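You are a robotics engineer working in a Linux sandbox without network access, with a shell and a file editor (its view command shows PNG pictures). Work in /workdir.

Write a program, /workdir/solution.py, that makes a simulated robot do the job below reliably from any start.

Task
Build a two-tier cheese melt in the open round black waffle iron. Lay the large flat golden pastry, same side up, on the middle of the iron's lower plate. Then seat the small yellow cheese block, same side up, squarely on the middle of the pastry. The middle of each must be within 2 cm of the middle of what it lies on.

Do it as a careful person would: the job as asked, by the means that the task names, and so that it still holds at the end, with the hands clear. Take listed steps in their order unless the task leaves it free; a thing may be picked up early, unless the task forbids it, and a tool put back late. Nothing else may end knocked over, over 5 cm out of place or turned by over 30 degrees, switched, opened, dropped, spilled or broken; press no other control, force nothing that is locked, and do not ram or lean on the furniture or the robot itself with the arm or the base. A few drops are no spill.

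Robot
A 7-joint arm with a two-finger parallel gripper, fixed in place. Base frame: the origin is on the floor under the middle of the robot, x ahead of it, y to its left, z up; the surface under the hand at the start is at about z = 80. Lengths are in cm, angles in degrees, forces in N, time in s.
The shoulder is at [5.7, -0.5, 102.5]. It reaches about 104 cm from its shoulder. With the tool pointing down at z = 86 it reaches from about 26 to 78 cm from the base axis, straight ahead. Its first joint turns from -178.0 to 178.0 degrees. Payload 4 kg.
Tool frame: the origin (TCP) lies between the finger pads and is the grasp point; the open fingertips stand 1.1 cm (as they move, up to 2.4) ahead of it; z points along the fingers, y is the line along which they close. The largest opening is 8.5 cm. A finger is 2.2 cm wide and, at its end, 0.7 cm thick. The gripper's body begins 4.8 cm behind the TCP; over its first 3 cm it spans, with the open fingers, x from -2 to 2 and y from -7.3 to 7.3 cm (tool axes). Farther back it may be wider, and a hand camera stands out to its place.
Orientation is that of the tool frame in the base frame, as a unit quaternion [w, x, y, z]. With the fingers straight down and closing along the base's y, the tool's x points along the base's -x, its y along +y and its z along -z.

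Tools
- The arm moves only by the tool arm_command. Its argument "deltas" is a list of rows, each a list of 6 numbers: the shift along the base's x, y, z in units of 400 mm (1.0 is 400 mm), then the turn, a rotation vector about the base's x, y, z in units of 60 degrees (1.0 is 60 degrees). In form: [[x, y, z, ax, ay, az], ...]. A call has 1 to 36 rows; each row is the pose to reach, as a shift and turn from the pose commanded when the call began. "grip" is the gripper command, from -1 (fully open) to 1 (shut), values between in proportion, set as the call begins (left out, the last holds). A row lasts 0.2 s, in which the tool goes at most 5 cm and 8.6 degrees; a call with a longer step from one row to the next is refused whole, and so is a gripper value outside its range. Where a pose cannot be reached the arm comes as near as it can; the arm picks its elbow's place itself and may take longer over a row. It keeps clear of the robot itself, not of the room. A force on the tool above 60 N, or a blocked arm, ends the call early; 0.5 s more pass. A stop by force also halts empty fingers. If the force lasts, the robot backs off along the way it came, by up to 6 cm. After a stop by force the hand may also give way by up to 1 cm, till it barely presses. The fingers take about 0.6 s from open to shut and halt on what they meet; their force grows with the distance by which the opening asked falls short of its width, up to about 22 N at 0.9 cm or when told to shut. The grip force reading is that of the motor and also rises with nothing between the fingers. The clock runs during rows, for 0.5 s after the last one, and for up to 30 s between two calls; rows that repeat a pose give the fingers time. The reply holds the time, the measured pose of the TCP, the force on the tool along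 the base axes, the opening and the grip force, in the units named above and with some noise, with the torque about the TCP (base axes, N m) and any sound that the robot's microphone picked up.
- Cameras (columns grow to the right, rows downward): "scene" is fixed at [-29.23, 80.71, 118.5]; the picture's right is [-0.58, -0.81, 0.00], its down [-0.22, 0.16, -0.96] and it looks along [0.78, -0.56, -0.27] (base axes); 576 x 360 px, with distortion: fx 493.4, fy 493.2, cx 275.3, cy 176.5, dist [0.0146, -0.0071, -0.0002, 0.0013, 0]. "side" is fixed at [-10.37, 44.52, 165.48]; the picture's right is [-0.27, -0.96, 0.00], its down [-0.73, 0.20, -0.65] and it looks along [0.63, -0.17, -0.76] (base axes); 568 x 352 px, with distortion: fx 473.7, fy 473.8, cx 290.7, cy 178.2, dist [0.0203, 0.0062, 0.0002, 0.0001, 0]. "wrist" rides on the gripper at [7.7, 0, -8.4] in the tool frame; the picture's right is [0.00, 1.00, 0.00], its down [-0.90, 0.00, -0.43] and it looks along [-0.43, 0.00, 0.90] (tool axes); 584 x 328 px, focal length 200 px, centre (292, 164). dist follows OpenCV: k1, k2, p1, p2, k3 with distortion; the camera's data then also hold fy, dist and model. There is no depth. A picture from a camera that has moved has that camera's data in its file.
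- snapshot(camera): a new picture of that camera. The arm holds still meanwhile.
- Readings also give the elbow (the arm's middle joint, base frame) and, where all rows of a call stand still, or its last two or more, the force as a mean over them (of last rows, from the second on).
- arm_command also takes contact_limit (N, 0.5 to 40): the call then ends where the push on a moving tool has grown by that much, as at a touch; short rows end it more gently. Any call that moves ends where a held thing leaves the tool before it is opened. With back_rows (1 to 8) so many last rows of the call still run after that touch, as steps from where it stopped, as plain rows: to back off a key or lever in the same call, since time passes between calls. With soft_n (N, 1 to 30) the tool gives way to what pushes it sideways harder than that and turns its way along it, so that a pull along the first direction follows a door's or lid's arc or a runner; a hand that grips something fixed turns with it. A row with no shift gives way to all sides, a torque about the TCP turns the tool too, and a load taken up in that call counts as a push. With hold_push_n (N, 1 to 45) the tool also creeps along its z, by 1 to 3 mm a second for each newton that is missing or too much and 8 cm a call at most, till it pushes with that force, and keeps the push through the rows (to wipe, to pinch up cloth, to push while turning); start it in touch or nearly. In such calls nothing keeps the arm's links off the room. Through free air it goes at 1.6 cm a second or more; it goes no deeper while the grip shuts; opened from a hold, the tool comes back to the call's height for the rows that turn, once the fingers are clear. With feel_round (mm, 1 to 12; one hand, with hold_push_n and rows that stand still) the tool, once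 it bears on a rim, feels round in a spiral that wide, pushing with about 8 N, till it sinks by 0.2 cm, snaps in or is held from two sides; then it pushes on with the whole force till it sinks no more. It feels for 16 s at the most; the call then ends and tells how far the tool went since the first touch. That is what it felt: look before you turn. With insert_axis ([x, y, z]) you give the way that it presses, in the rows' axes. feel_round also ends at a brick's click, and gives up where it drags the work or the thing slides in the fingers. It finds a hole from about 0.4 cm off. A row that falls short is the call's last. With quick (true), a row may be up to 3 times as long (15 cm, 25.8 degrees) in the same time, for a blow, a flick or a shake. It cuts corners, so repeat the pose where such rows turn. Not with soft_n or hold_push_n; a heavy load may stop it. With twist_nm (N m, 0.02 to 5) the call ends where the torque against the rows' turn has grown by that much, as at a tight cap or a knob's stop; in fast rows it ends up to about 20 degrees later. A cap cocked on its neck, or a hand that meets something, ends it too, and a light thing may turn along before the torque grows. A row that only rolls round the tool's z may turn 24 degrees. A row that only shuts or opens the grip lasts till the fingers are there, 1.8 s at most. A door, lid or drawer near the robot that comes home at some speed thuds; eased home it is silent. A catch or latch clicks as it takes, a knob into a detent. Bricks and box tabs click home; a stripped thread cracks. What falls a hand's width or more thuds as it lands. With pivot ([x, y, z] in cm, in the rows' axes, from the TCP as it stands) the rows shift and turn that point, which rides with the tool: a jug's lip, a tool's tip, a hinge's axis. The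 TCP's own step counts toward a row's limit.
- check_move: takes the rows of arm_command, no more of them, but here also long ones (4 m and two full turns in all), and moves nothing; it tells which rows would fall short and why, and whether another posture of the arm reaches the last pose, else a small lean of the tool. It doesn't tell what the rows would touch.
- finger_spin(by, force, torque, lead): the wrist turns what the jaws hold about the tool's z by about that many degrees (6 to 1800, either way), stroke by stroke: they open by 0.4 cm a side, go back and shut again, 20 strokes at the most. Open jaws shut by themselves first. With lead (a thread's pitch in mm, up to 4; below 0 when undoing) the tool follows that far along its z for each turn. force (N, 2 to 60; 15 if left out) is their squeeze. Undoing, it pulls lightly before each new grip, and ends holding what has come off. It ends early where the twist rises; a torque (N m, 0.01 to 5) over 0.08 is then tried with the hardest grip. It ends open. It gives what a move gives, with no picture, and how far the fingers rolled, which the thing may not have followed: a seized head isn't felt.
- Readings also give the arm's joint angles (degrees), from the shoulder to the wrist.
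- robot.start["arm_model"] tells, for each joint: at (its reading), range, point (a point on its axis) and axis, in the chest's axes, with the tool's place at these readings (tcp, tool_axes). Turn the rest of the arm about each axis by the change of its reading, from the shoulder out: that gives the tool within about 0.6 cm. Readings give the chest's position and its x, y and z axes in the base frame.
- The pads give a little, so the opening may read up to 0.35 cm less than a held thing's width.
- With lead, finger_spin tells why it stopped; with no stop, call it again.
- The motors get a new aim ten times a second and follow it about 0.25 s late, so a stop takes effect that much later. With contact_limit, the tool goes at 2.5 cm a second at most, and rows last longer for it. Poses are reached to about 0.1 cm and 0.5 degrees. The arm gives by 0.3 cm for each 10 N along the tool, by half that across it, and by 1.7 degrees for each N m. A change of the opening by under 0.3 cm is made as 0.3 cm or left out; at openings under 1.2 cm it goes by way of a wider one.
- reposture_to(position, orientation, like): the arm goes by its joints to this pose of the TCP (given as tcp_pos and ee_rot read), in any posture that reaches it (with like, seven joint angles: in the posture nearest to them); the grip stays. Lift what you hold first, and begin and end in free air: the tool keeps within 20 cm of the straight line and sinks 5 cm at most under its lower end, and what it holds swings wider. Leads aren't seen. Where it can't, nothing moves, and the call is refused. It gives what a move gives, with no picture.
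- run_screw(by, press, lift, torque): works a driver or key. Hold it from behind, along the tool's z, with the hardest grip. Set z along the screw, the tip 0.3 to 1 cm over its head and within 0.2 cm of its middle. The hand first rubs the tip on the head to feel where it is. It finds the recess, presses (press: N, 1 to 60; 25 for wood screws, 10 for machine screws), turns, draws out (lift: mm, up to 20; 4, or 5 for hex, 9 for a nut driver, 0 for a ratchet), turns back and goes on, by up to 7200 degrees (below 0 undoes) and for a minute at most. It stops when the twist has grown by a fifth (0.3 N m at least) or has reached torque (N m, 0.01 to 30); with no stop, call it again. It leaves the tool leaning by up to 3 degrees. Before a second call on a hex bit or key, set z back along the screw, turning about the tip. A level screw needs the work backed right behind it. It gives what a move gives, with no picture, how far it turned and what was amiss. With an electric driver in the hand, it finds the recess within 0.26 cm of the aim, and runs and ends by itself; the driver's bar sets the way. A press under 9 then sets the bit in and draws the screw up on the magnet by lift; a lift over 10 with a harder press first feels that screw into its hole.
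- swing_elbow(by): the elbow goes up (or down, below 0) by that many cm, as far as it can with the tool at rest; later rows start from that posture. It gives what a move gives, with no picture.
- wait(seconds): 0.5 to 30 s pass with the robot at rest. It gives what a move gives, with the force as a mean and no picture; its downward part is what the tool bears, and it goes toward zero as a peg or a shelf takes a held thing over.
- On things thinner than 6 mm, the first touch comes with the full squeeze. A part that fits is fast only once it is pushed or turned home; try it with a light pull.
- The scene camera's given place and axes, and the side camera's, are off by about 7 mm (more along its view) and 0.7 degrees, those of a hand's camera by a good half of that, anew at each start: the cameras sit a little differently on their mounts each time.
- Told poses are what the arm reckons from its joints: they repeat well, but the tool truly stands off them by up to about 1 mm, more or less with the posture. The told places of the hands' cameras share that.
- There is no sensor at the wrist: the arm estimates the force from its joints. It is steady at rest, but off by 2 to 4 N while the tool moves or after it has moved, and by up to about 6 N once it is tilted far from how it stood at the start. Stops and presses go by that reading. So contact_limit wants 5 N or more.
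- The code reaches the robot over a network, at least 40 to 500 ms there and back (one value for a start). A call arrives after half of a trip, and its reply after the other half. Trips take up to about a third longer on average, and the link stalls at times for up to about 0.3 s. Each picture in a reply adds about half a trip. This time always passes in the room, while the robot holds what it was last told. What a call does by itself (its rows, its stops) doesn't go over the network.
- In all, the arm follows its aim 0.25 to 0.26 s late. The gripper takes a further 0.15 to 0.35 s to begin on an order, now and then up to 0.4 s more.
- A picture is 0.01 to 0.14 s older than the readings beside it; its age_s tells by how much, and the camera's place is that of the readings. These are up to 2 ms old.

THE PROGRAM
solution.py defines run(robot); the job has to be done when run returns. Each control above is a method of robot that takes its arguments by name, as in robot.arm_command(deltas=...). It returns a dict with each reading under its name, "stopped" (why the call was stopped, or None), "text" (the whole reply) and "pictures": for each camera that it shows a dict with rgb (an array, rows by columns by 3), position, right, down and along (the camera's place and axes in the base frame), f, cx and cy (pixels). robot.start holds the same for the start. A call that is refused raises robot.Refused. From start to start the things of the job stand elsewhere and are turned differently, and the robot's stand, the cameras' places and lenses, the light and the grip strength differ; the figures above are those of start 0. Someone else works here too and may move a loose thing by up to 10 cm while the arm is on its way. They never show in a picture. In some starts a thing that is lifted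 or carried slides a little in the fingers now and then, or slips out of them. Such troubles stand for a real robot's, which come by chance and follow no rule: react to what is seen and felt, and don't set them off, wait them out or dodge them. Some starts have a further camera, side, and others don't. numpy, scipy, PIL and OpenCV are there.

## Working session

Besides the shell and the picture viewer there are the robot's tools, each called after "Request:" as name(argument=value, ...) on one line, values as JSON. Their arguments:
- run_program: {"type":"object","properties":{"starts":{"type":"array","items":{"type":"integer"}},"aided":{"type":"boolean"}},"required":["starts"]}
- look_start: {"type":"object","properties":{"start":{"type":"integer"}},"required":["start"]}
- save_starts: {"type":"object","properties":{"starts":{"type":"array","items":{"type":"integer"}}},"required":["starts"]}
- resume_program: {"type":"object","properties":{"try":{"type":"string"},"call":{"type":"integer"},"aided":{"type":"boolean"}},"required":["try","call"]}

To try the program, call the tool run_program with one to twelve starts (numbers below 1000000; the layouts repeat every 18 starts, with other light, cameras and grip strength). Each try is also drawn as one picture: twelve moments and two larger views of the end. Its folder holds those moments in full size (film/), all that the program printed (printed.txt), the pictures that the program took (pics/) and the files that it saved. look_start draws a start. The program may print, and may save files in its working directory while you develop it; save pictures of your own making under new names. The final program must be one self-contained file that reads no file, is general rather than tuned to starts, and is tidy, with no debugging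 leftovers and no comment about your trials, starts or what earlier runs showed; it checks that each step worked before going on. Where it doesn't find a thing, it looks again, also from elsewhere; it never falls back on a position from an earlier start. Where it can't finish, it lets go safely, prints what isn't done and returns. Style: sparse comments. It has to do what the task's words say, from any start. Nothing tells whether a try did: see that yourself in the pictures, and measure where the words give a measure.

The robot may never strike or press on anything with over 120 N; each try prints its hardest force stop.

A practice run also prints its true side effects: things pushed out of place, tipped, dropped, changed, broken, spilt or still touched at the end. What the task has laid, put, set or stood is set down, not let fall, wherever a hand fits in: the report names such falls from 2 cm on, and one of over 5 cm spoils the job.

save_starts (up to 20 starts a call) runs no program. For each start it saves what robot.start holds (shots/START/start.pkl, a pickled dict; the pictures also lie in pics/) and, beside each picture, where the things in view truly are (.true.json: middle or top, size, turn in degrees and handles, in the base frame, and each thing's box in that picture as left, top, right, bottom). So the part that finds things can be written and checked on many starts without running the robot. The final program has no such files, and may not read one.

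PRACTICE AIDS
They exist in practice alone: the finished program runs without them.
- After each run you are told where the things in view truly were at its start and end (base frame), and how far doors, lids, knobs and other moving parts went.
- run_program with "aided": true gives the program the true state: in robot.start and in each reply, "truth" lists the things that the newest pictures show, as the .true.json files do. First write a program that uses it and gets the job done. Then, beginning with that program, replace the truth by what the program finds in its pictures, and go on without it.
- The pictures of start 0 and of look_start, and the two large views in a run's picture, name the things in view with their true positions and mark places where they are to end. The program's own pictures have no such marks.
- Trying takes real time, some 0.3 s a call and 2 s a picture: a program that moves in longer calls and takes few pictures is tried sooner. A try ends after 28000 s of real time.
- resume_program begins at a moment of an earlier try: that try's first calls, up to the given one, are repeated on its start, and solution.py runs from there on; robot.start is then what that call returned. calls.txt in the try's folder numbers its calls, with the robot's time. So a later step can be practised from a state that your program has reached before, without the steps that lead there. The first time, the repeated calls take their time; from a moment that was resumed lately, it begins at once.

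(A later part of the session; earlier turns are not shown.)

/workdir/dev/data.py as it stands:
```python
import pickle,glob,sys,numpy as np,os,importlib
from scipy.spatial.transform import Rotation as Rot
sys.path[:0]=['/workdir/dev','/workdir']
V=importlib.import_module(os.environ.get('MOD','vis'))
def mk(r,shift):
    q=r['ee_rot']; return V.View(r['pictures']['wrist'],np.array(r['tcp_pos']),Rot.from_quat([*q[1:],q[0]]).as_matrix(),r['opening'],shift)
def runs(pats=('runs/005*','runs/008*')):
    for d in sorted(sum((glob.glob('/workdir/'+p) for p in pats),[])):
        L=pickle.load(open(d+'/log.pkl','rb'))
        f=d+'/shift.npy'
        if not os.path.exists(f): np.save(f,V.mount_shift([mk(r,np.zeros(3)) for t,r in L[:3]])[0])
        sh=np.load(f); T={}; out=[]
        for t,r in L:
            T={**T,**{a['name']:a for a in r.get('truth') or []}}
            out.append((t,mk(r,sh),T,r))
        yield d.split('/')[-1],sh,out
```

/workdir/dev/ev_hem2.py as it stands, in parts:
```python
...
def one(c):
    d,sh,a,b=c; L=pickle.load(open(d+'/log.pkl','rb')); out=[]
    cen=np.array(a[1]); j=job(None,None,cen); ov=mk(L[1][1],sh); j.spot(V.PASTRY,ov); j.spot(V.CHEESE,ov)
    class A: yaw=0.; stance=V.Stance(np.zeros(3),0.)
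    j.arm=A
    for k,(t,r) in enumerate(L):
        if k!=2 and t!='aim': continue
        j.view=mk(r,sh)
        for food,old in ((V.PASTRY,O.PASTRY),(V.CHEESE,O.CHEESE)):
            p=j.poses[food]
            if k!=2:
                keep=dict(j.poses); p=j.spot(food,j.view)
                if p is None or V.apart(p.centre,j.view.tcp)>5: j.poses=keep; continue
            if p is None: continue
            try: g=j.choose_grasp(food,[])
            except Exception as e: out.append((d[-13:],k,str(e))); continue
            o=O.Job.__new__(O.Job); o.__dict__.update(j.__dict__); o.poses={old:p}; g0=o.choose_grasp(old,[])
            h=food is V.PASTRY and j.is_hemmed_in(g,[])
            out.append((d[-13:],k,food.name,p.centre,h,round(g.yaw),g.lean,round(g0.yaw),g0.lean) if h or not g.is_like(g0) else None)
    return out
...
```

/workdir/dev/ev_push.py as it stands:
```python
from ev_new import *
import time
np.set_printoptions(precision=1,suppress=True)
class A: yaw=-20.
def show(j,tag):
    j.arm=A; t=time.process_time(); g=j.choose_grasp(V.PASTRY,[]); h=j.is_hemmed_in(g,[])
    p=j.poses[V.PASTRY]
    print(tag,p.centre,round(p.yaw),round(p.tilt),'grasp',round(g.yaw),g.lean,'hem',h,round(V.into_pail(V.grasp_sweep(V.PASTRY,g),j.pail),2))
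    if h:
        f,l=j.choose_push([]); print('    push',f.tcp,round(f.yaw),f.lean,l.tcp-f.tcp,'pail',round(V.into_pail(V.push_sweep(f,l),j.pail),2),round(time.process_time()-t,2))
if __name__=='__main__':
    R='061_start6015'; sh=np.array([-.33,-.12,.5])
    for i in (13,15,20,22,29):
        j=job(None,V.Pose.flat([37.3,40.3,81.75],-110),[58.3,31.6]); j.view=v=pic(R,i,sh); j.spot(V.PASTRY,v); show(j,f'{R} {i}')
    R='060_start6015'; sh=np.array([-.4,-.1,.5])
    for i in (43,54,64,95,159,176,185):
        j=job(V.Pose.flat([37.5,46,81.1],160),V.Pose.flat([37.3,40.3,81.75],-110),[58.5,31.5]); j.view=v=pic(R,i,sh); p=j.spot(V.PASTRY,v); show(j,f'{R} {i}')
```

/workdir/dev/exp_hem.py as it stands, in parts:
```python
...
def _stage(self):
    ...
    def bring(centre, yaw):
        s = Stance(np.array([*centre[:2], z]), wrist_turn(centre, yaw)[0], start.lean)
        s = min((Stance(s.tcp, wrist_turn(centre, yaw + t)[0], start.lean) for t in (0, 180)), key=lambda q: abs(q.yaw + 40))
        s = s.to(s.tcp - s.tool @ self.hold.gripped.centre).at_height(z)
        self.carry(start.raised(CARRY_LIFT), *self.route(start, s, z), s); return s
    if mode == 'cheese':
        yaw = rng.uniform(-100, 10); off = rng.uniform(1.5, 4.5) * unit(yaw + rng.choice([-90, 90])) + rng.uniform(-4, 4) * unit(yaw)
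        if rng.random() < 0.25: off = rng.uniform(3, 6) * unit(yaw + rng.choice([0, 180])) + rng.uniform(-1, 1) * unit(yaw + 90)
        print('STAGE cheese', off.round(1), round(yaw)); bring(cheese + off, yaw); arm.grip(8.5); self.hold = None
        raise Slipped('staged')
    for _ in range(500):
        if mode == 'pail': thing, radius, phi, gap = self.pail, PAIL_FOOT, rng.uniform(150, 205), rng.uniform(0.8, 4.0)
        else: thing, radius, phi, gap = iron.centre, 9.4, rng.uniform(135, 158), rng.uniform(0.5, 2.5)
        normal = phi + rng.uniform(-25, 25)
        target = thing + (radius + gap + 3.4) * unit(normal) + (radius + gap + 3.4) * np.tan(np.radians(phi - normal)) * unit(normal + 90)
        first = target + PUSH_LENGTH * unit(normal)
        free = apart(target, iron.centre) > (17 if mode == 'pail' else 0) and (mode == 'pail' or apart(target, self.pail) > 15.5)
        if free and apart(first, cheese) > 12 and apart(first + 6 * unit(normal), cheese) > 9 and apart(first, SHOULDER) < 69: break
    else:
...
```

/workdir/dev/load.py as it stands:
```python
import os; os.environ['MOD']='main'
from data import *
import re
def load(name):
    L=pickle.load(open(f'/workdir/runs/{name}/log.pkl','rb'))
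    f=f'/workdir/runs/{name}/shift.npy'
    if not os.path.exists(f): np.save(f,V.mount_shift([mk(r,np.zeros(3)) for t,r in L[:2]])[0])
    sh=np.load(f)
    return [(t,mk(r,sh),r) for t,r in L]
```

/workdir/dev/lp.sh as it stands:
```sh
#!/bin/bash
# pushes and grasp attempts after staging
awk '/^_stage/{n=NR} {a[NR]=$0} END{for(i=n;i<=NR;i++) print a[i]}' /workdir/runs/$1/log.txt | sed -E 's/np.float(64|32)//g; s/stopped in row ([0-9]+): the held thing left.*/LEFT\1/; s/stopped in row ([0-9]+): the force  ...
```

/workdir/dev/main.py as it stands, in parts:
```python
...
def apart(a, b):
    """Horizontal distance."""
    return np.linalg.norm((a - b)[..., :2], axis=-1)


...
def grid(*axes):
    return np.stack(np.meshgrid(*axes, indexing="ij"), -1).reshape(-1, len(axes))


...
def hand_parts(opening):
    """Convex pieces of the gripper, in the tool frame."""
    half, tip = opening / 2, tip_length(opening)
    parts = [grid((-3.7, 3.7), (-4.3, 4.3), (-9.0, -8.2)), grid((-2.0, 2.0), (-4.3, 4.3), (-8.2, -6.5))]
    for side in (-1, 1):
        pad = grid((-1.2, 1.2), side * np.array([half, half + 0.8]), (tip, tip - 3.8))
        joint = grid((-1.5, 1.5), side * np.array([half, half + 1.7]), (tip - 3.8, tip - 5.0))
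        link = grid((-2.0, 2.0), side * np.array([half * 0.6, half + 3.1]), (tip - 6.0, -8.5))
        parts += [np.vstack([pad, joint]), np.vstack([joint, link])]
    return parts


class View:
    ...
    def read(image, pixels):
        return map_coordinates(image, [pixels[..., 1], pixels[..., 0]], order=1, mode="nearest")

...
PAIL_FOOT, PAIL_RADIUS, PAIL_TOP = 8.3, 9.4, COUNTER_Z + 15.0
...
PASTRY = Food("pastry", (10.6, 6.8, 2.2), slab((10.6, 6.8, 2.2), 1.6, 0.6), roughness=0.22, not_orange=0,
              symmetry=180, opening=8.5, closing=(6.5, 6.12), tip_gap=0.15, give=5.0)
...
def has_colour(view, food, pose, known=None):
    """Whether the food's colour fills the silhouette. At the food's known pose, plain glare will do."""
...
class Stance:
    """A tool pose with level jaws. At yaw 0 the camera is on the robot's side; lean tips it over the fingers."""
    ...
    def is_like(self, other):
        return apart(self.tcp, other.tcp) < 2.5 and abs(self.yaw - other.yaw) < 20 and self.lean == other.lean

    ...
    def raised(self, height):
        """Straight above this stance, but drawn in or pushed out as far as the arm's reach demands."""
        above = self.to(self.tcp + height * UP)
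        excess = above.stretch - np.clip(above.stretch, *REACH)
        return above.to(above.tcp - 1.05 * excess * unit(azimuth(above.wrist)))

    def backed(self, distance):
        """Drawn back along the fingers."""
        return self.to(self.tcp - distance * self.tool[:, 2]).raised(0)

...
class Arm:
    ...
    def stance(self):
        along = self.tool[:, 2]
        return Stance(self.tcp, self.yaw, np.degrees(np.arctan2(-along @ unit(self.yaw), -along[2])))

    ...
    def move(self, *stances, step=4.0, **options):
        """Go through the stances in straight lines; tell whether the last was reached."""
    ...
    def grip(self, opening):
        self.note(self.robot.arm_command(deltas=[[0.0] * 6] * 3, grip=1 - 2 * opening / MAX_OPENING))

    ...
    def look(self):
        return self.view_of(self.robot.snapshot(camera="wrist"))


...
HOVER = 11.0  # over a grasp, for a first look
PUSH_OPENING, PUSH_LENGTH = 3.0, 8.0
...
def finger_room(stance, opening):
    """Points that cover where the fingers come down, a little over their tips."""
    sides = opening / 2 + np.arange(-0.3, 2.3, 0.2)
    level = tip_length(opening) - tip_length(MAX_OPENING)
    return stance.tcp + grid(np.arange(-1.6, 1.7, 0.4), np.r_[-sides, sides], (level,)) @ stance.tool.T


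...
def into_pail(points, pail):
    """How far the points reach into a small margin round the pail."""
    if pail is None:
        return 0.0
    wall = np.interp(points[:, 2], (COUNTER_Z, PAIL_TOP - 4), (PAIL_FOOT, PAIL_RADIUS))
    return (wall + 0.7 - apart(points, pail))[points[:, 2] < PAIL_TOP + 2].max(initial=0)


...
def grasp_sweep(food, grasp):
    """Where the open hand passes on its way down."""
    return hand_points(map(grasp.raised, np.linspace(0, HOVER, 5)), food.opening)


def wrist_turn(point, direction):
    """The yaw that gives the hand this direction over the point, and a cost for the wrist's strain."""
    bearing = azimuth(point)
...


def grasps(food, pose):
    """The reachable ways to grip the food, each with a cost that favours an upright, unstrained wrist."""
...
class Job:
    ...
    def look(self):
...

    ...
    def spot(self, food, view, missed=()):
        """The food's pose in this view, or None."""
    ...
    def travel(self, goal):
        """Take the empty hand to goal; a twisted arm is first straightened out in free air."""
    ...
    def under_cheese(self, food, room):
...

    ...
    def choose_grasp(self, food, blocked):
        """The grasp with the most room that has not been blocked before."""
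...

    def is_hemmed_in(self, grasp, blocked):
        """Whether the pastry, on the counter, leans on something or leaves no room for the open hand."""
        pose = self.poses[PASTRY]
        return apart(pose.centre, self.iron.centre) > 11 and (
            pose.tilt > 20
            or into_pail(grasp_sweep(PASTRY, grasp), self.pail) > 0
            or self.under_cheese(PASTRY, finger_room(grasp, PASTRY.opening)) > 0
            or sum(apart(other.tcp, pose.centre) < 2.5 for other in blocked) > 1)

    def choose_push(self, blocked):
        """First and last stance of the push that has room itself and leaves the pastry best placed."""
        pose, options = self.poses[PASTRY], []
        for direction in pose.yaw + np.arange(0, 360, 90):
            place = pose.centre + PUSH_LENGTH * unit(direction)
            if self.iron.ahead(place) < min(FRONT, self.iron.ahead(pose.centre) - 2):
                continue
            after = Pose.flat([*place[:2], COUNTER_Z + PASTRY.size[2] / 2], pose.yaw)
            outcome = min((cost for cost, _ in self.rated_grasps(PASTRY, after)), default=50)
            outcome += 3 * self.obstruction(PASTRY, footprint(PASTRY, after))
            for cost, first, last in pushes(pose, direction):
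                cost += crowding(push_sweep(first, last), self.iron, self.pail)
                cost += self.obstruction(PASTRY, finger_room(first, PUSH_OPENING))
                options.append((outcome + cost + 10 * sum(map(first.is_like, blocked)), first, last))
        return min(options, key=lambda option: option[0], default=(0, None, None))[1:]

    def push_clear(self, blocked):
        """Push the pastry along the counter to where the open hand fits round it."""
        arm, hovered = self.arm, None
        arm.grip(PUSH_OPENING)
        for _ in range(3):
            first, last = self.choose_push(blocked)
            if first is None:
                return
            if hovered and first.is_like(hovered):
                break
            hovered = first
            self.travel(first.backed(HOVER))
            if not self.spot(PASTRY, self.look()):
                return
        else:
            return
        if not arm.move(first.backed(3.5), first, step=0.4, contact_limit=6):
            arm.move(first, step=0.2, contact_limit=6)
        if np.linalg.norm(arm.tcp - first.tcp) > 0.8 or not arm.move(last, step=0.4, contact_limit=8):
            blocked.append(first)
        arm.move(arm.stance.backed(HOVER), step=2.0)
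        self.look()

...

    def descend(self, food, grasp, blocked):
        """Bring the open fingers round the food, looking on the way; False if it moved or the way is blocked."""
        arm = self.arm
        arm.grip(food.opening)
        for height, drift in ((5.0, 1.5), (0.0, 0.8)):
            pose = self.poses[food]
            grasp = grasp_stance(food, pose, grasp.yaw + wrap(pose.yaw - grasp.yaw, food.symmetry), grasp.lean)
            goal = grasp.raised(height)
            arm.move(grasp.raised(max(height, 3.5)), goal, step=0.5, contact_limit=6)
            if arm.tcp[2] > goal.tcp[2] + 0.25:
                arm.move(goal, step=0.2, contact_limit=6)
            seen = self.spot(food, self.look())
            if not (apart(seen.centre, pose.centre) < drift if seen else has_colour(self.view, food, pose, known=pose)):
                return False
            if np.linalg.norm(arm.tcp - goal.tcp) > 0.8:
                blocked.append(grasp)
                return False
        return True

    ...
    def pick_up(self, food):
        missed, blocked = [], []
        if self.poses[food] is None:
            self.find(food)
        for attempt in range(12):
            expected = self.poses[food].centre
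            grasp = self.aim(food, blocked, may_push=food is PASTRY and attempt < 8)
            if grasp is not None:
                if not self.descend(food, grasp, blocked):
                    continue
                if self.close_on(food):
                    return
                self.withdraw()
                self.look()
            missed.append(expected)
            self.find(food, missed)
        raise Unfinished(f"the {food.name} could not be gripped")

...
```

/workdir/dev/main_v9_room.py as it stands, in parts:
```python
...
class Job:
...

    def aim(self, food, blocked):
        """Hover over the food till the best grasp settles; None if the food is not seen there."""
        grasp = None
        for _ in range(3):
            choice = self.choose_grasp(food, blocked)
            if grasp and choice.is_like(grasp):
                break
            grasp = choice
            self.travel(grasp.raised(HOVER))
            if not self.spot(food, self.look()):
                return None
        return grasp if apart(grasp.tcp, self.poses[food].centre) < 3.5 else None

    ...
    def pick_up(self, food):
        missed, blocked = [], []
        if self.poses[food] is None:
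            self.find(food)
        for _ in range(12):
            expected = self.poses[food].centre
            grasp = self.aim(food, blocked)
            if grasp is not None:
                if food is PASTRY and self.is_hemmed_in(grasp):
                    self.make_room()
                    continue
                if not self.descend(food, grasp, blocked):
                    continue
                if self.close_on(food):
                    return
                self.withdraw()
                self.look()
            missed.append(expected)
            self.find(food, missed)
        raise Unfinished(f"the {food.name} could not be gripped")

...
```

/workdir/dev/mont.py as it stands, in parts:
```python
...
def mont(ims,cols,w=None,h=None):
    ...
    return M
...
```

```bash
cd /workdir && for s in 7002 7017 7018 7007; do echo == $s; bash dev/lp.sh 064_start$s 48; done
```

```text
== 7002
_stage 82.3 [35.2, 50.4, 92.2] F [-0.1, 0.5, 1.1] o 3.0 0.1 j [60, 43, 1, 66, 0, 71, 117]  
withdraw 85.8 [35.2, 50.3, 100.0] F [0.4, -0.6, 2.0] o 8.5 0.0 j [61, 40, 2, 57, -1, 83, 118]  
    spot pastry [47.3 49.5 81.1 ] yaw 84.9 tilt 0 fit 0.9
    choose_grasp ([47.2, 48.4, 82.1]), yaw=(-95.0), lean=54)
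    is_hemmed_in True
    choose_push (([46.7 , 42.6, 83.2 ]), yaw=(-95.0), lean=0), ([47.4, 51.0, 83.2 ]), yaw=(-95.0), lean=0))
travel 93.0 [46.6, 42.7, 94.2] F [-0.1, 0.7, 1.6] o 3.0 0.1 j [56, 44, 22, 62, -16, 77, 48]  
    spot pastry [47.7 49.3 81.1 ] yaw 85.5 tilt 0 fit 0.9
    choose_push (([48.2, 56.1, 83.2 ]), yaw=(-94.5), lean=0), ([47.6, 47.7, 83.2 ]), yaw=(-94.5), lean=0))
travel 96.7 [47.5, 55.2, 94.1] F [-0.6, 0.4, 2.0] o 3.0 0.1 j [56, 64, 20, 19, -18, 98, 36]  
    spot pastry [48.0 49.4 81.1 ] yaw 90.0 tilt 0 fit 0.9
    choose_push (([48.0, 42.5, 83.2 ]), yaw=(-90.0), lean=0), ([48.0, 50.9, 83.2 ]), yaw=(-90.0), lean=0))
travel 100.4 [48.0, 42.4, 94.1] F [0.6, -1.7, 1.8] o 3.0 0.1 j [55, 45, 22, 61, -16, 77, 54]  
    spot pastry [47.7 49.3 81.1 ] yaw 85.9 tilt 0 fit 0.9
    spot pastry [47.7 49.3 81.1 ] yaw 85.7 tilt 0 fit 0.9
    choose_grasp ([47.7, 49.3, 81.9]), yaw=(-94.3), lean=0)
    is_hemmed_in True
    choose_push (([48.2, 56.1, 83.2 ]), yaw=(-94.3), lean=0), ([47.6, 47.7, 83.2 ]), yaw=(-94.3), lean=0))
travel 105.7 [47.5, 55.2, 94.1] F [-1.6, -0.7, 0.8] o 3.0 0.0 j [56, 65, 21, 16, -19, 100, 36]  
    spot pastry [47.7 49.3 81.1 ] yaw 84.3 tilt 0 fit 0.9
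    choose_push (([48.4 , 56.1, 83.2 ]), yaw=(-95.7), lean=0), ([47.5, 47.8, 83.2 ]), yaw=(-95.7), lean=0))
push_clear 112.0 [48.3, 56.1, 84.8] F [1.1, -0.4, 3.8] o 3.0 0.1 j [57, 68, 20, 27, -18, 87, 36]  
push_clear 113.6 [48.4, 56.1, 83.2] F [0.3, -0.8, 4.3] o 3.0 0.0 j [57, 69, 20, 28, -19, 84, 36]  
push_clear 118.7 [47.5, 48.8, 83.2] F [-0.1, -0.1, 1.7] o 3.0 0.1 j [58, 56, 21, 57, -18, 69, 45] TOUCH22
push_clear 120.8 [47.6, 48.8, 94.2] F [-2.5, 0.2, 3.3] o 3.0 0.1 j [56, 52, 20, 45, -16, 85, 42]  
    spot pastry [46.8 42.1 81.1 ] yaw 85.5 tilt 0 fit 0.9
    choose_grasp ([46.8 , 41.7, 82.2]), yaw=(-94.5), lean=38)
    is_hemmed_in True
    choose_push (([50.7, 41.8, 83.4]), yaw=(-4.5), lean=-30), ([42.3, 42.5, 83.4]), yaw=(-4.5), lean=-30))
travel 127.7 [45.1, 42.3, 92.9] F [0.2, 0.1, 1.7] o 3.0 0.1 j [70, 34, 14, 90, 26, 46, 99]  
    spot pastry [46.0 42.0 81.1 ] yaw 94.2 tilt 0 fit 0.8
    choose_push (([49.9, 42.3, 83.4]), yaw=(4.2), lean=-30), ([41.5, 41.7, 83.4]), yaw=(4.2), lean=-30))
push_clear 133.9 [49.3, 42.2, 84.5] F [-2.2, 0.6, 4.4] o 3.0 0.0 j [64, 42, 13, 95, 32, 28, 103]  
push_clear 135.2 [49.4, 42.2, 84.4] F [1.7, 1.0, 3.3] o 3.0 0.0 j [64, 42, 13, 95, 32, 28, 103] TOUCH3
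push_clear 137.0 [49.5, 42.4, 84.3] F [2.3, 1.4, 5.6] o 3.0 0.0 j [64, 42, 13, 95, 32, 28, 102] TOUCH4
push_clear 139.0 [43.9, 41.9, 93.7] F [2.8, -0.4, 2.9] o 3.0 0.1 j [68, 30, 10, 96, 31, 42, 103]  
    spot pastry [46.6  42.1 81.1 ] yaw 83.4 tilt 0 fit 0.9
    choose_grasp ([46.5, 41.6, 82.2]), yaw=(-96.6), lean=38)
    is_hemmed_in True
    choose_push (([50.4, 41.6, 83.4]), yaw=(-6.6), lean=-30), ([42.1, 42.6, 83.4]), yaw=(-6.6), lean=-30))
travel 142.2 [44.9, 42.2, 92.9] F [-0.9, 0.0, 3.0] o 3.0 0.0 j [69, 34, 12, 90, 28, 48, 96]  
    spot pastry [46.6 42.1 81.1 ] yaw 83.6 tilt 0 fit 0.8
    choose_push (([50.5, 41.7, 83.4]), yaw=(-6.4), lean=-30), ([42.1, 42.6, 83.4]), yaw=(-6.4), lean=-30))
push_clear 148.5 [49.7, 41.8, 84.8] F [-1.1, -1.3, 3.5] o 3.0 0.0 j [65, 44, 14, 90, 29, 37, 95]  
push_clear 150.1 [50.5, 41.6, 83.4] F [-1.2, -0.3, 2.0] o 3.0 0.0 j [64, 45, 14, 90, 30, 35, 95]  
push_clear 155.1 [42.2, 42.6, 83.4] F [-1.1, -0.3, 0.2] o 3.0 0.1 j [76, 43, 17, 97, 30, 35, 86]  
push_clear 157.1 [36.7, 43.3, 92.9] F [-0.1, 1.5, 0.1] o 3.0 0.1 j [81, 32, 16, 95, 27, 49, 88]  
    spot pastry [36.2 43.8 84.2] yaw 5.3 tilt 31 fit 0.7
== 7017
_stage 57.2 [37.0, 36.8, 92.1] F [-0.4, -0.6, -1.0] o 3.0 0.1 j [22, 38, -47, 89, 30, 66, 134]  
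withdraw 60.7 [37.0, 36.8, 100.1] F [-0.5, -0.5, -0.7] o 8.5 0.1 j [21, 34, -50, 81, 26, 77, 137]  
    spot pastry [47.8 42.3 81.1 ] yaw 119.3 tilt 0 fit 0.9
    choose_grasp ([47.3, 43.2, 82.1]), yaw=(-240.7), lean=54)
    is_hemmed_in True
    choose_push (([50.6, 37.2, 83.4]), yaw=(-60.7), lean=-30), ([46.5, 44.5, 83.4]), yaw=(-60.7), lean=-30))
travel 67.6 [47.9, 42.1, 92.9] F [-0.7, -0.4, 0.3] o 2.9 0.2 j [54, 56, -12, 46, 35, 96, 55]  
    spot pastry [48.0 42.4 81.1 ] yaw 118.4 tilt 0 fit 0.9
    choose_push (([51.2, 36.4, 83.2 ]), yaw=(-61.5), lean=0), ([47.2, 43.8, 83.2 ]), yaw=(-61.5), lean=0))
travel 71.1 [51.3, 36.4, 94.2] F [-1.2, -0.1, -0.9] o 2.9 0.2 j [28, 44, -23, 64, 16, 75, 69]  
    spot pastry [47.9 42.4 81.1 ] yaw 117.2 tilt 0 fit 0.9
    choose_push (([51.0, 36.3, 83.2 ]), yaw=(-62.7), lean=0), ([47.2, 43.8, 83.2 ]), yaw=(-62.7), lean=0))
push_clear 74.0 [51.2, 36.4, 91.4] F [-1.0, -0.4, -0.1] o 2.9 0.0 j [28, 45, -23, 67, 17, 71, 68] TOUCH9
push_clear 76.0 [51.2, 36.4, 91.0] F [-0.8, -0.7, 0.8] o 2.9 0.0 j [28, 45, -22, 68, 17, 70, 68] TOUCH6
push_clear 77.9 [51.1, 36.4, 102.0] F [-0.9, 0.0, 0.4] o 2.9 0.1 j [29, 42, -23, 52, 15, 89, 70]  
    spot pastry [47.9 42.4 81.1 ] yaw 117.4 tilt 0 fit 0.9
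    choose_grasp ([47.4, 43.3, 82.1]), yaw=(-242.6), lean=54)
    is_hemmed_in True
    choose_push (([50.5, 37.2, 83.4]), yaw=(-62.6), lean=-30), ([46.7, 44.7, 83.4]), yaw=(-62.6), lean=-30))
travel 82.9 [48.0, 42.1, 92.9] F [-2.9, -1.4, -0.2] o 2.9 0.0 j [54, 57, -12, 44, 35, 97, 54]  
    spot pastry [48.   42.4 81.1 ] yaw 118.3 tilt 0 fit 0.9
    choose_push (([50.7, 37.4 , 83.4]), yaw=(-61.6), lean=-30), ([46.7, 44.7, 83.4]), yaw=(-61.6), lean=-30))
push_clear 85.6 [48.5, 41.3, 91.4] F [-0.8, -0.7, 0.0] o 2.9 0.1 j [53, 56, -12, 49, 35, 93, 53] TOUCH8
push_clear 87.1 [48.5, 41.4, 91.5] F [-1.2, -1.9, 0.6] o 2.9 0.1 j [53, 57, -12, 48, 35, 94, 54] TOUCH4
push_clear 88.9 [45.8, 46.1, 101.0] F [-1.5, -1.6, 0.0] o 2.9 0.0 j [60, 63, -10, 15, 36, 117, 64]  
    spot pastry [25.2 34.3 81.1 ] yaw 68.1 tilt 0 fit 0.6
    choose_grasp ([25.2, 34.3, 81.9]), yaw=(-111.8), lean=0)
travel 92.5 [25.3, 34.2, 92.8] F [-1.4, -0.4, 0.4] o 2.9 0.0 j [51, 20, -12, 106, 5, 54, 2]  
    spot pastry None
    spot pastry None
travel 96.7 [33.0, 35.0, 115.9] F [0.3, -0.5, -0.9] o 2.9 0.0 j [32, 22, -34, 62, 12, 100, 118]  
    spot pastry None
travel 100.0 [42.0, 20.0, 116.0] F [-0.3, -0.9, -1.7] o 2.9 0.1 j [8, 16, -30, 69, 8, 97, 144]  
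    spot pastry None
travel 103.9 [27.9, 50.0, 116.0] F [-0.4, -0.1, -0.4] o 2.9 0.1 j [57, 39, -31, 32, 21, 112, 105]  
    spot pastry None
travel 107.4 [43.9, 37.9, 116.0] F [-1.5, -1.4, -0.5] o 2.9 0.1 j [34, 37, -32, 37, 19, 109, 126]  
    spot pastry None
travel 110.7 [22.0, 30.0, 115.9] F [-0.8, -0.6, 1.2] o 2.9 0.0 j [28, 6, -38, 81, 4, 95, 114]  
    spot pastry None
travel 114.7 [42.0, -2.0, 115.9] F [-0.1, -1.3, -1.3] o 2.9 0.1 j [-4, 6, -1, 79, 0, 94, 165]  
    spot pastry None
travel 119.0 [35.9, -23.9, 116.0] F [-1.3, -0.2, 0.2] o 2.9 0.2 j [-26, 10, 16, 75, -3, 96, 168]  
    spot pastry None
    spot pastry None
travel 124.9 [33.0, 34.9, 116.0] F [-1.1, -0.3, 0.2] o 2.9 0.0 j [35, 21, -29, 63, 10, 99, 120]  
    spot pastry [47.6 42.3 81.1 ] yaw 118.2 tilt 0 fit 0.9
    choose_grasp ([47.6, 42.3, 81.9]), yaw=(-61.8), lean=0)
== 7018
_stage 62.6 [42.0, 58.3, 92.1] F [-1.7, 0.3, -2.2] o 2.9 0.1 j [63, 62, 23, 28, -20, 92, 90]  
withdraw 66.1 [41.1, 56.9, 100.0] F [-1.0, 1.1, -1.0] o 8.5 0.1 j [61, 60, 22, 18, -19, 104, 88]  
    spot pastry [51.7 50.6 81.1 ] yaw 47.2 tilt 0 fit 0.9
    choose_grasp ([51.0, 49.8, 82.1]), yaw=(-132.8), lean=54)
travel 71.8 [51.0, 49.8, 93.0] F [-1.4, -0.6, -0.5] o 8.5 0.1 j [75, 40, 39, 111, -140, 28, 126]  
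    spot pastry [51.8 50.8 81.1 ] yaw 51.4 tilt 0 fit 0.9
    choose_grasp ([51.1, 50.0, 82.1]), yaw=(-128.6), lean=54)
    is_hemmed_in True
    choose_push (([54.8, 48.4 , 83.4]), yaw=(-38.6), lean=-30), ([48.2, 53.6, 83.4]), yaw=(-38.6), lean=-30))
travel 80.7 [47.5, 51.8, 93.3] F [-1.4, -0.6, 0.2] o 3.0 0.1 j [74, 63, 38, 35, -3, 90, 88]  
travel 81.6 [50.5, 51.8, 92.9] F [-0.2, -0.8, 1.0] o 3.0 0.0 j [70, 66, 37, 27, -4, 92, 89]  
    spot pastry [51.8 50.7 81.1 ] yaw 53.4 tilt 0 fit 0.9
    choose_push (([55.2, 55.4, 83.4]), yaw=(-126.5), lean=30), ([50.2, 48.6, 83.4]), yaw=(-126.5), lean=30))
travel 87.0 [52.0, 51.0, 93.0] F [-1.1, 0.5, -0.8] o 3.0 0.1 j [67, 42, 37, 82, -47, 39, 41]  
    spot pastry [51.9 50.6 81.1 ] yaw 53.8 tilt 0 fit 0.8
    choose_push (([55.3, 55.3, 83.4]), yaw=(-126.1), lean=30), ([50.4 , 48.5, 83.4]), yaw=(-126.1), lean=30))
push_clear 89.8 [52.9, 52.1, 90.3] F [-1.8, 0.7, -2.0] o 3.0 0.1 j [65, 45, 34, 81, -49, 37, 42] TOUCH10
push_clear 91.9 [53.2, 52.5, 89.4] F [-0.4, 0.8, -1.4] o 3.0 0.1 j [65, 46, 33, 80, -49, 37, 42] TOUCH8
push_clear 93.7 [49.8, 48.0, 99.0] F [-1.9, 1.0, 0.7] o 3.0 0.0 j [70, 34, 40, 86, -42, 44, 38]  
    spot pastry [51.6 50.8 81.1 ] yaw 51.6 tilt 0 fit 0.9
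    choose_grasp ([51.3, 50.4, 82.2]), yaw=(-128.4), lean=38)
    is_hemmed_in True
    choose_push (([54.7, 48.4, 83.4]), yaw=(-38.4), lean=-30), ([48.1, 53.6, 83.4]), yaw=(-38.4), lean=-30))
travel 100.6 [50.4, 51.8, 92.9] F [-0.2, -1.6, 0.3] o 3.0 0.1 j [69, 65, 33, 28, 0, 92, 88]  
    spot pastry [51.7 50.7 81.1 ] yaw 48.3 tilt 0 fit 0.9
    choose_push (([54.6, 48.1, 83.4]), yaw=(-41.6), lean=-30), ([48.4, 53.7, 83.4]), yaw=(-41.6), lean=-30))
push_clear 106.3 [54.0, 48.7, 84.8] F [-0.9, -0.4, -0.9] o 3.0 0.0 j [67, 69, 35, 37, -2, 81, 86]  
push_clear 107.7 [54.7, 48.1, 83.4] F [-0.7, -1.0, 1.8] o 3.0 0.0 j [67, 69, 35, 38, -2, 79, 86]  
push_clear 112.7 [48.3, 53.7, 83.3] F [-0.1, -2.2, 2.4] o 3.0 0.0 j [71, 73, 34, 28, -2, 88, 80]  
push_clear 114.5 [43.4, 55.3, 92.9] F [0.3, 0.1, -0.8] o 3.0 0.1 j [73, 69, 33, 19, -1, 102, 80]  
    spot pastry [45.6  56.2 81.1 ] yaw 46.7 tilt 0 fit 0.9
    choose_grasp ([45.6 , 56.2, 81.9]), yaw=(46.6), lean=0)
travel 119.3 [45.6, 56.2, 93.0] F [-1.1, 0.5, -0.9] o 3.0 0.0 j [56, 63, 5, 22, -4, 95, 173]  
    spot pastry [45.6 56.2 81.1 ] yaw 51.5 tilt 0 fit 0.9
    choose_grasp ([45.6, 56.2, 81.9]), yaw=(-128.5), lean=0)
travel 125.7 [41.7, 56.2, 93.9] F [-0.2, 0.1, -1.0] o 3.0 0.1 j [64, 57, 24, 35, -21, 90, 22]  
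travel 127.5 [45.6, 56.2, 92.9] F [1.2, -0.4, -0.9] o 3.0 0.1 j [60, 63, 26, 24, -23, 95, 2]  
    spot pastry [45.6 56.3 81.1 ] yaw 51.9 tilt 0 fit 0.9
    choose_grasp ([45.6, 56.3, 81.9]), yaw=(-128.1), lean=0)
descend 132.8 [45.6, 56.3, 87.0] F [-0.6, 1.4, -1.2] o 8.4 0.0 j [62, 64, 28, 33, -25, 86, 5]  
    spot pastry [45.6 56.3  81.1 ] yaw 52.7 tilt 0 fit 0.9
descend 135.8 [45.7, 56.2, 81.9] F [-0.4, 2.0, -1.0] o 8.4 0.1 j [62, 66, 27, 38, -25, 79, 7]  
    spot pastry [45.6 56.3 81.1 ] yaw 51.6 tilt 0 fit 0.9
== 7007
_stage 55.4 [39.3, 49.4, 92.2] F [2.5, 4.4, -0.1] o 2.9 0.1 j [62, 44, 12, 63, -9, 73, 116]  
withdraw 59.0 [39.4, 49.3, 99.9] F [1.1, 1.3, -0.5] o 8.5 0.0 j [61, 42, 12, 53, -8, 86, 114]  
    spot pastry [51.2 46.1 81.1 ] yaw 87.8 tilt 0 fit 0.8
    choose_grasp ([51.2, 45.1, 82.1]), yaw=(-92.2), lean=54)
    is_hemmed_in True
    choose_push (([51.5, 53.0, 83.2 ]), yaw=(-92.2), lean=0), ([51.2, 44.6, 83.2 ]), yaw=(-92.2), lean=0))
travel 65.7 [50.9, 52.5, 94.3] F [-0.1, 1.1, 2.2] o 2.9 0.1 j [52, 65, 26, 16, -23, 100, 42]  
    spot pastry [51.2 46.2 81.1 ] yaw 71.1 tilt 0 fit 0.9
    choose_push (([53.5 , 52.7, 83.2 ]), yaw=(-108.9), lean=0), ([50.7, 44.8 , 83.2 ]), yaw=(-108.9), lean=0))
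push_clear 69.3 [52.2, 52.6, 90.3] F [1.8, 2.7, -1.4] o 2.9 0.1 j [53, 67, 26, 20, -23, 95, 34] TOUCH13
push_clear 71.2 [52.3, 52.6, 89.7] F [0.6, 1.9, -0.3] o 2.9 0.1 j [52, 67, 26, 20, -24, 94, 33] TOUCH6
push_clear 73.8 [50.0, 49.9, 100.5] F [1.0, 1.4, 0.3] o 2.9 0.0 j [52, 59, 25, 18, -22, 104, 33]  
    spot pastry [51.3 46.0 81.1 ] yaw 74.3 tilt 0 fit 0.9
    choose_grasp ([51.1, 45.3, 82.2]), yaw=(-105.7), lean=46)
    is_hemmed_in True
    choose_push (([52.9, 51.6, 83.4]), yaw=(-105.7), lean=30), ([50.6, 43.5, 83.4]), yaw=(-105.7), lean=30))
travel 77.4 [51.4, 46.3, 93.0] F [-0.1, 2.1, -0.8] o 2.9 0.0 j [47, 37, 16, 85, -43, 43, 67]  
    spot pastry [51.2 46.1 81.1 ] yaw 71.2 tilt 0 fit 0.9
    choose_push (([54.9, 44.9, 83.4]), yaw=(-18.7), lean=-30), ([47.  , 47.6, 83.4]), yaw=(-18.7), lean=-30))
travel 83.5 [49.6, 46.6, 93.0] F [1.0, 2.2, -0.8] o 2.9 0.2 j [71, 46, 21, 67, 16, 61, 98]  
    spot pastry [51.3 46.1 81.1 ] yaw 75.4 tilt 0 fit 0.9
    choose_push (([55.1, 45.2, 83.4]), yaw=(-14.6), lean=-30), ([47.0, 47.3, 83.4]), yaw=(-14.6), lean=-30))
push_clear 89.3 [54.1, 45.4, 85.0] F [2.0, 0.9, -1.6] o 2.9 0.0 j [65, 52, 19, 71, 17, 49, 100]  
push_clear 90.9 [55.1, 45.1, 83.4] F [0.4, 2.9, -2.5] o 2.9 0.1 j [65, 54, 21, 71, 16, 46, 101]  
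push_clear 96.5 [47.1, 47.3, 83.4] F [0.8, 1.7, -0.8] o 2.9 0.0 j [74, 51, 21, 78, 17, 47, 93]  
push_clear 98.3 [41.8, 48.7, 93.0] F [0.6, 2.8, -1.0] o 2.9 0.0 j [80, 43, 22, 74, 17, 60, 94]  
    spot pastry [43.5 48.1 81.1 ] yaw 75.6 tilt 0 fit 0.9
    choose_grasp ([43.5, 48.1, 81.9]), yaw=(-104.4), lean=0)
travel 102.4 [43.4, 48.2, 93.0] F [0.4, 0.7, 0.3] o 2.9 0.1 j [64, 48, 28, 58, -21, 79, 35]  
    spot pastry [43.6 48.0 81.1 ] yaw 78.1 tilt 0 fit 0.9
    choose_grasp ([43.6, 48.0, 81.9]), yaw=(-101.9), lean=0)
descend 107.9 [43.6, 48.0, 86.9] F [1.1, 1.1, -0.9] o 8.5 0.2 j [64, 51, 26, 64, -21, 70, 39]  
    spot pastry [43.5 48.1 81.1 ] yaw 77.7 tilt 0 fit 0.9
descend 110.8 [43.5, 48.1, 81.9] F [2.4, 2.0, 1.7] o 8.5 0.1 j [64, 54, 26, 67, -23, 64, 40]  
    spot pastry [43.5 48.2 81.1 ] yaw 77.7 tilt 0 fit 0.9
```

```bash
cd /workdir/dev && cat > q7.py <<'E'
from load import *
from mont import mont
import cv2
ims=[]
for name in ('064_start7015','064_start7004'):
    L=[x for x in load(name) if x[0]=='push_clear'][:2]
    for t,v,r in L:
        im=np.ascontiguousarray(r['pictures']['wrist']['rgb'][...,::-1]); im=np.clip(im*1.5,0,255).astype(np.uint8)
        cs=cv2.findContours((1-v.free).astype(np.uint8),cv2.RETR_LIST,cv2.CHAIN_APPROX_SIMPLE)[0]; cv2.drawContours(im,cs,-1,(0,0,255),1); ims.append(im)
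cv2.imwrite('a.png',mont(ims,2))
E
python q7.py; ls ../runs/063_start6015/film; python - <<'E'
import cv2,glob
fs=sorted(glob.glob('/workdir/runs/063_start6015/film/*'))
im=cv2.imread(fs[3]); print(fs[3],im.shape)
cv2.imwrite('/workdir/dev/b.png',cv2.resize(im[60:330,60:330],None,fx=3,fy=3,interpolation=cv2.INTER_CUBIC))
E
```

```text
00_0s.png
01_12s.png
02_23s.png
03_30s.png
04_42s.png
05_53s.png
06_64s.png
07_79s.png
08_94s.png
09_99s.png
10_110s.png
11_120s.png
/workdir/runs/063_start6015/film/03_30s.png (400, 640, 3)
```

View /workdir/dev/a.png

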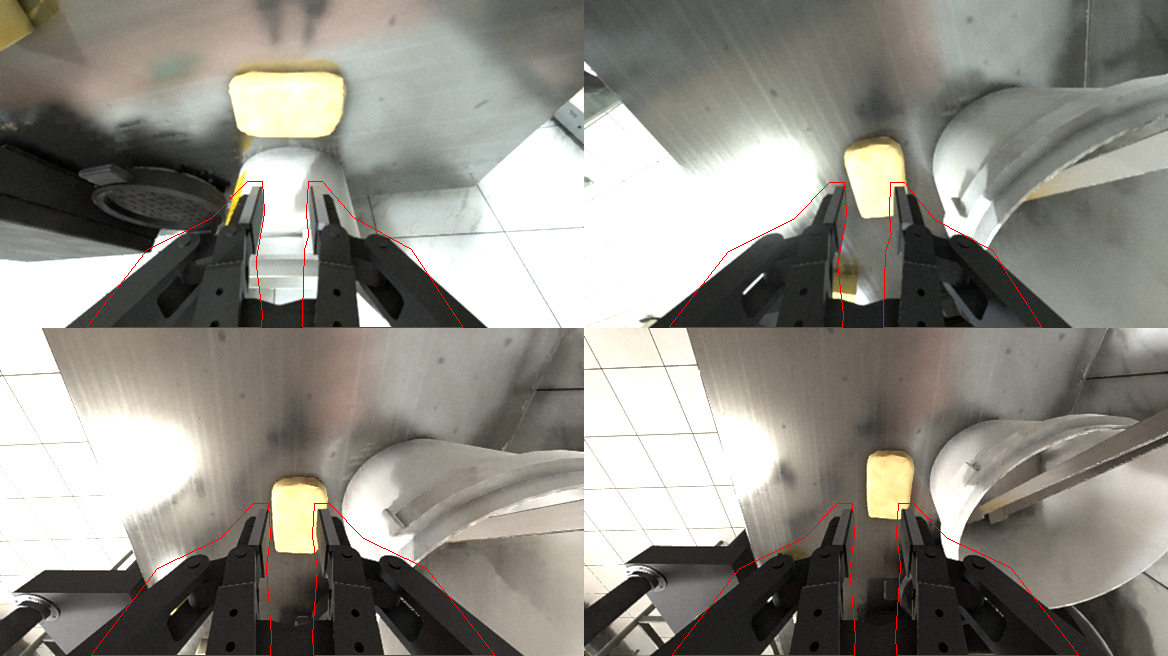

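```bash
cd /workdir && python - <<'E'
p='/workdir/dev/main.py'; s=open(p).read()
def rep(a,b):
    global s
    assert s.count(a)==1,(s.count(a),a)
    s=s.replace(a,b)
rep('''        link = grid((-2.0, 2.0), side * np.array([half * 0.6, half + 3.1]), (tip - 6.0, -8.5))
        parts += [np.vstack([pad, joint]), np.vstack([joint, link])]''','''        link = grid((-2.0, 2.0), side * np.array([half * 0.6, half + 3.1]), (tip - 6.0,))
        knuckle = grid((-2.0, 2.0), side * np.array([half * 0.6, half / 4 + 6.3]), (-6.5, -8.5))
        parts += [np.vstack([pad, joint]), np.vstack([joint, link, knuckle])]''')

a=s.index('    def is_hemmed_in(self, grasp, blocked):'); b=s.index('    def choose_push(self, blocked):')
s=s[:a]+'''    def is_hemmed_in(self, blocked):
        """Whether the pastry, on the counter, leans on something or leaves no room for an easy grasp."""
        def lacks_room(grasp):
            return (into_pail(grasp_sweep(PASTRY, grasp), self.pail) > 0
                    or self.under_cheese(PASTRY, finger_room(grasp, PASTRY.opening)) > 0)

        pose = self.poses[PASTRY]
        options = list(grasps(PASTRY, pose))
        if apart(pose.centre, self.iron.centre) < 11 or not options:
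            return False
        easy = [grasp for cost, grasp in options if cost < min(option[0] for option in options) + 1.5]
        setbacks = sum(apart(other.tcp, pose.centre) < 2.5 for other in blocked)
        return pose.tilt > 20 or setbacks > 1 or all(map(lacks_room, easy))

'''+s[b:]
a=s.index('    def push_clear(self, blocked):'); b=s.index('    def descend(self, food, grasp, blocked):')
s=s[:a]+'''    def sees_pastry_at(self, place):
        """Look down on this place with the fingertips higher than the pail."""
        self.travel(Stance(place, wrist_turn(place, self.iron.heading)[0]).raised(PAIL_TOP + 4 - place[2]))
        return self.spot(PASTRY, self.look()) is not None

    def push_clear(self, blocked):
        """Push the pastry along the counter to where the open hand fits round it; False if it is not seen."""
        arm = self.arm
        if not self.sees_pastry_at(self.poses[PASTRY].centre):
            return False
        pose = self.poses[PASTRY]
        first, last = self.choose_push(blocked)
        if first is None or not self.is_hemmed_in(blocked):
            return True
        arm.grip(PUSH_OPENING)
        self.travel(first.backed(HOVER))
        if not has_colour(self.look(), PASTRY, pose, known=pose):
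            return False
        if not arm.move(first.backed(3.5), first, step=0.4, contact_limit=6):
            arm.move(first, step=0.2, contact_limit=6)
        if np.linalg.norm(arm.tcp - first.tcp) > 1.0 or not arm.move(last, step=0.4, contact_limit=8):
            blocked.append(first)
        place = pose.centre + (arm.tcp - first.tcp) * (1, 1, 0)
        arm.move(arm.stance.backed(HOVER), step=2.0)
        return self.sees_pastry_at(place)

    def aim(self, food, blocked, pushes_left):
        """Hover over the food till the best grasp settles; None if the food is not seen there."""
        grasp = None
        for _ in range(3):
            while food is PASTRY and self.is_hemmed_in(blocked) and next(pushes_left, False):
                if not self.push_clear(blocked):
                    return None
            choice = self.choose_grasp(food, blocked)
            if grasp and choice.is_like(grasp):
                break
            grasp = choice
            self.travel(grasp.raised(HOVER))
            if not self.spot(food, self.look()):
                return None
        return grasp if apart(grasp.tcp, self.poses[food].centre) < 3.5 else None

'''+s[b:]
rep('''        missed, blocked = [], []
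''','''        missed, blocked, pushes_left = [], [], iter(range(5, 0, -1))
''')
rep('''        for attempt in range(12):
            expected = self.poses[food].centre
            grasp = self.aim(food, blocked, may_push=food is PASTRY and attempt < 8)''','''        for _ in range(12):
            expected = self.poses[food].centre
            grasp = self.aim(food, blocked, pushes_left)''')
open(p,'w').write(s)
E
awk 'length>120{print FILENAME": "FNR}' dev/main.py; grep -n "def pick_up" -A 22 dev/main.py
```

```text
1066:    def pick_up(self, food):
1067-        missed, blocked, pushes_left = [], [], iter(range(5, 0, -1))
1068-        if self.poses[food] is None:
1069-            self.find(food)
1070-        for _ in range(12):
1071-            expected = self.poses[food].centre
1072-            grasp = self.aim(food, blocked, pushes_left)
1073-            if grasp is not None:
1074-                if not self.descend(food, grasp, blocked):
1075-                    continue
1076-                if self.close_on(food):
1077-                    return
1078-                self.withdraw()
1079-                self.look()
1080-            missed.append(expected)
1081-            self.find(food, missed)
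1082-        raise Unfinished(f"the {food.name} could not be gripped")
1083-
1084-    # Carrying and setting down
1085-
1086-    def check_hold(self):
1087-        """See how the held food hangs; raises Slipped if it is gone."""
1088-        arm, hold = self.arm, self.hold
```

```bash
cd /workdir && python - <<'E'
p='/workdir/dev/main.py'; s=open(p).read()
def rep(a,b):
    global s
    assert s.count(a)==1,(s.count(a),a)
    s=s.replace(a,b)
rep('def aim(self, food, blocked, pushes_left):','def aim(self, food, blocked):')
rep('''            while food is PASTRY and self.is_hemmed_in(blocked) and next(pushes_left, False):
''','''            while food is PASTRY and self.pushes_left and self.is_hemmed_in(blocked):
                self.pushes_left -= 1
''')
rep("missed, blocked, pushes_left = [], [], iter(range(5, 0, -1))","missed, blocked = [], []")
rep("self.aim(food, blocked, pushes_left)","self.aim(food, blocked)")
rep('''        self.hold = None
        self.poses = dict''','''        self.hold = None
        self.pushes_left = 7
        self.poses = dict''')
open(p,'w').write(s)
E
sed -i 's/is_hemmed_in(g,\[\])/is_hemmed_in([])/' dev/ev_push.py dev/ev_hem2.py; cd dev; python ev_push.py; python ev_hem2.py; cd ..; cat dev/main.py dev/exp_hem.py dev/wrap.py > solution.py
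```

```text
061_start6015 13 [46.  55.1 81.1] 85 0 grasp -95 0 hem True 2.44
    push [49.9 54.8 83.4] -5 -30 [-8.4  0.7  0. ] pail 0.26 0.12
061_start6015 15 [46.1 55.  81.1] 84 0 grasp -96 0 hem True 2.47
    push [49.9 54.6 83.4] -6 -30 [-8.4  0.8  0. ] pail 0.3 0.12
061_start6015 20 [46.  55.  81.1] 85 0 grasp -95 0 hem True 2.47
    push [49.9 54.6 83.4] -5 -30 [-8.4  0.8  0. ] pail 0.29 0.12
061_start6015 22 [46.1 54.9 81.1] 84 0 grasp -96 0 hem True 2.5
    push [50.  54.5 83.4] -6 -30 [-8.4  0.9  0. ] pail 0.33 0.12
061_start6015 29 [46.1 54.9 81.1] 84 0 grasp -96 0 hem True 2.54
    push [50.  54.5 83.4] -6 -30 [-8.4  0.9  0. ] pail 0.38 0.11
060_start6015 43 [37.4 46.2 81.9] 161 52 grasp -19 0 hem True 0.0
    push [44.1 43.9 83.2] -19 0 [-7.9  2.7  0. ] pail 0.0 0.19
060_start6015 54 [37.8 46.3 82.2] 161 52 grasp -19 0 hem True 0.0
    push [44.3 44.  83.2] -199 0 [-7.9  2.8  0. ] pail 0.0 0.18
060_start6015 64 [37.3 45.4 81.1] 159 0 grasp -21 0 hem True 0.0
    push [43.7 42.9 83.2] -201 0 [-7.8  3.   0. ] pail 0.0 0.18
060_start6015 95 [37.6 45.8 82.9] 159 35 grasp -201 54 hem True 0.0
    push [44.1 43.3 83.2] -21 0 [-7.8  3.   0. ] pail 0.0 0.19
060_start6015 159 [38.1 46.  82.8] -10 33 grasp -10 30 hem True 0.0
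    push [44.8 44.8 83.2] -10 0 [-8.3  1.5  0. ] pail 0.0 0.18
060_start6015 176 [38.  45.9 81.1] 169 0 grasp -11 0 hem True 0.0
    push [44.7 44.6 83.2] -11 0 [-8.2  1.6  0. ] pail 0.0 0.18
060_start6015 185 [38.1 45.9 81.1] 168 0 grasp -12 0 hem True 0.0
    push [44.8 44.5 83.2] -12 0 [-8.2  1.7  0. ] pail 0.0 0.18
302
('/030_start305', 2, 'cheese block', array([42.72, 37.29, 81.75]), False, 32, 0, -58, 0)
('/030_start305', 30, 'cheese block', array([42.79, 37.52, 81.75]), False, 33, 0, -57, 0)
('043_start1044', 5, 'pastry', array([46.71, 54.89, 81.1 ]), True, -94, 0, -94, 0)
('043_start1096', 14, 'cheese block', array([41.86, 16.75, 81.75]), False, -146, 0, -56, 0)
```

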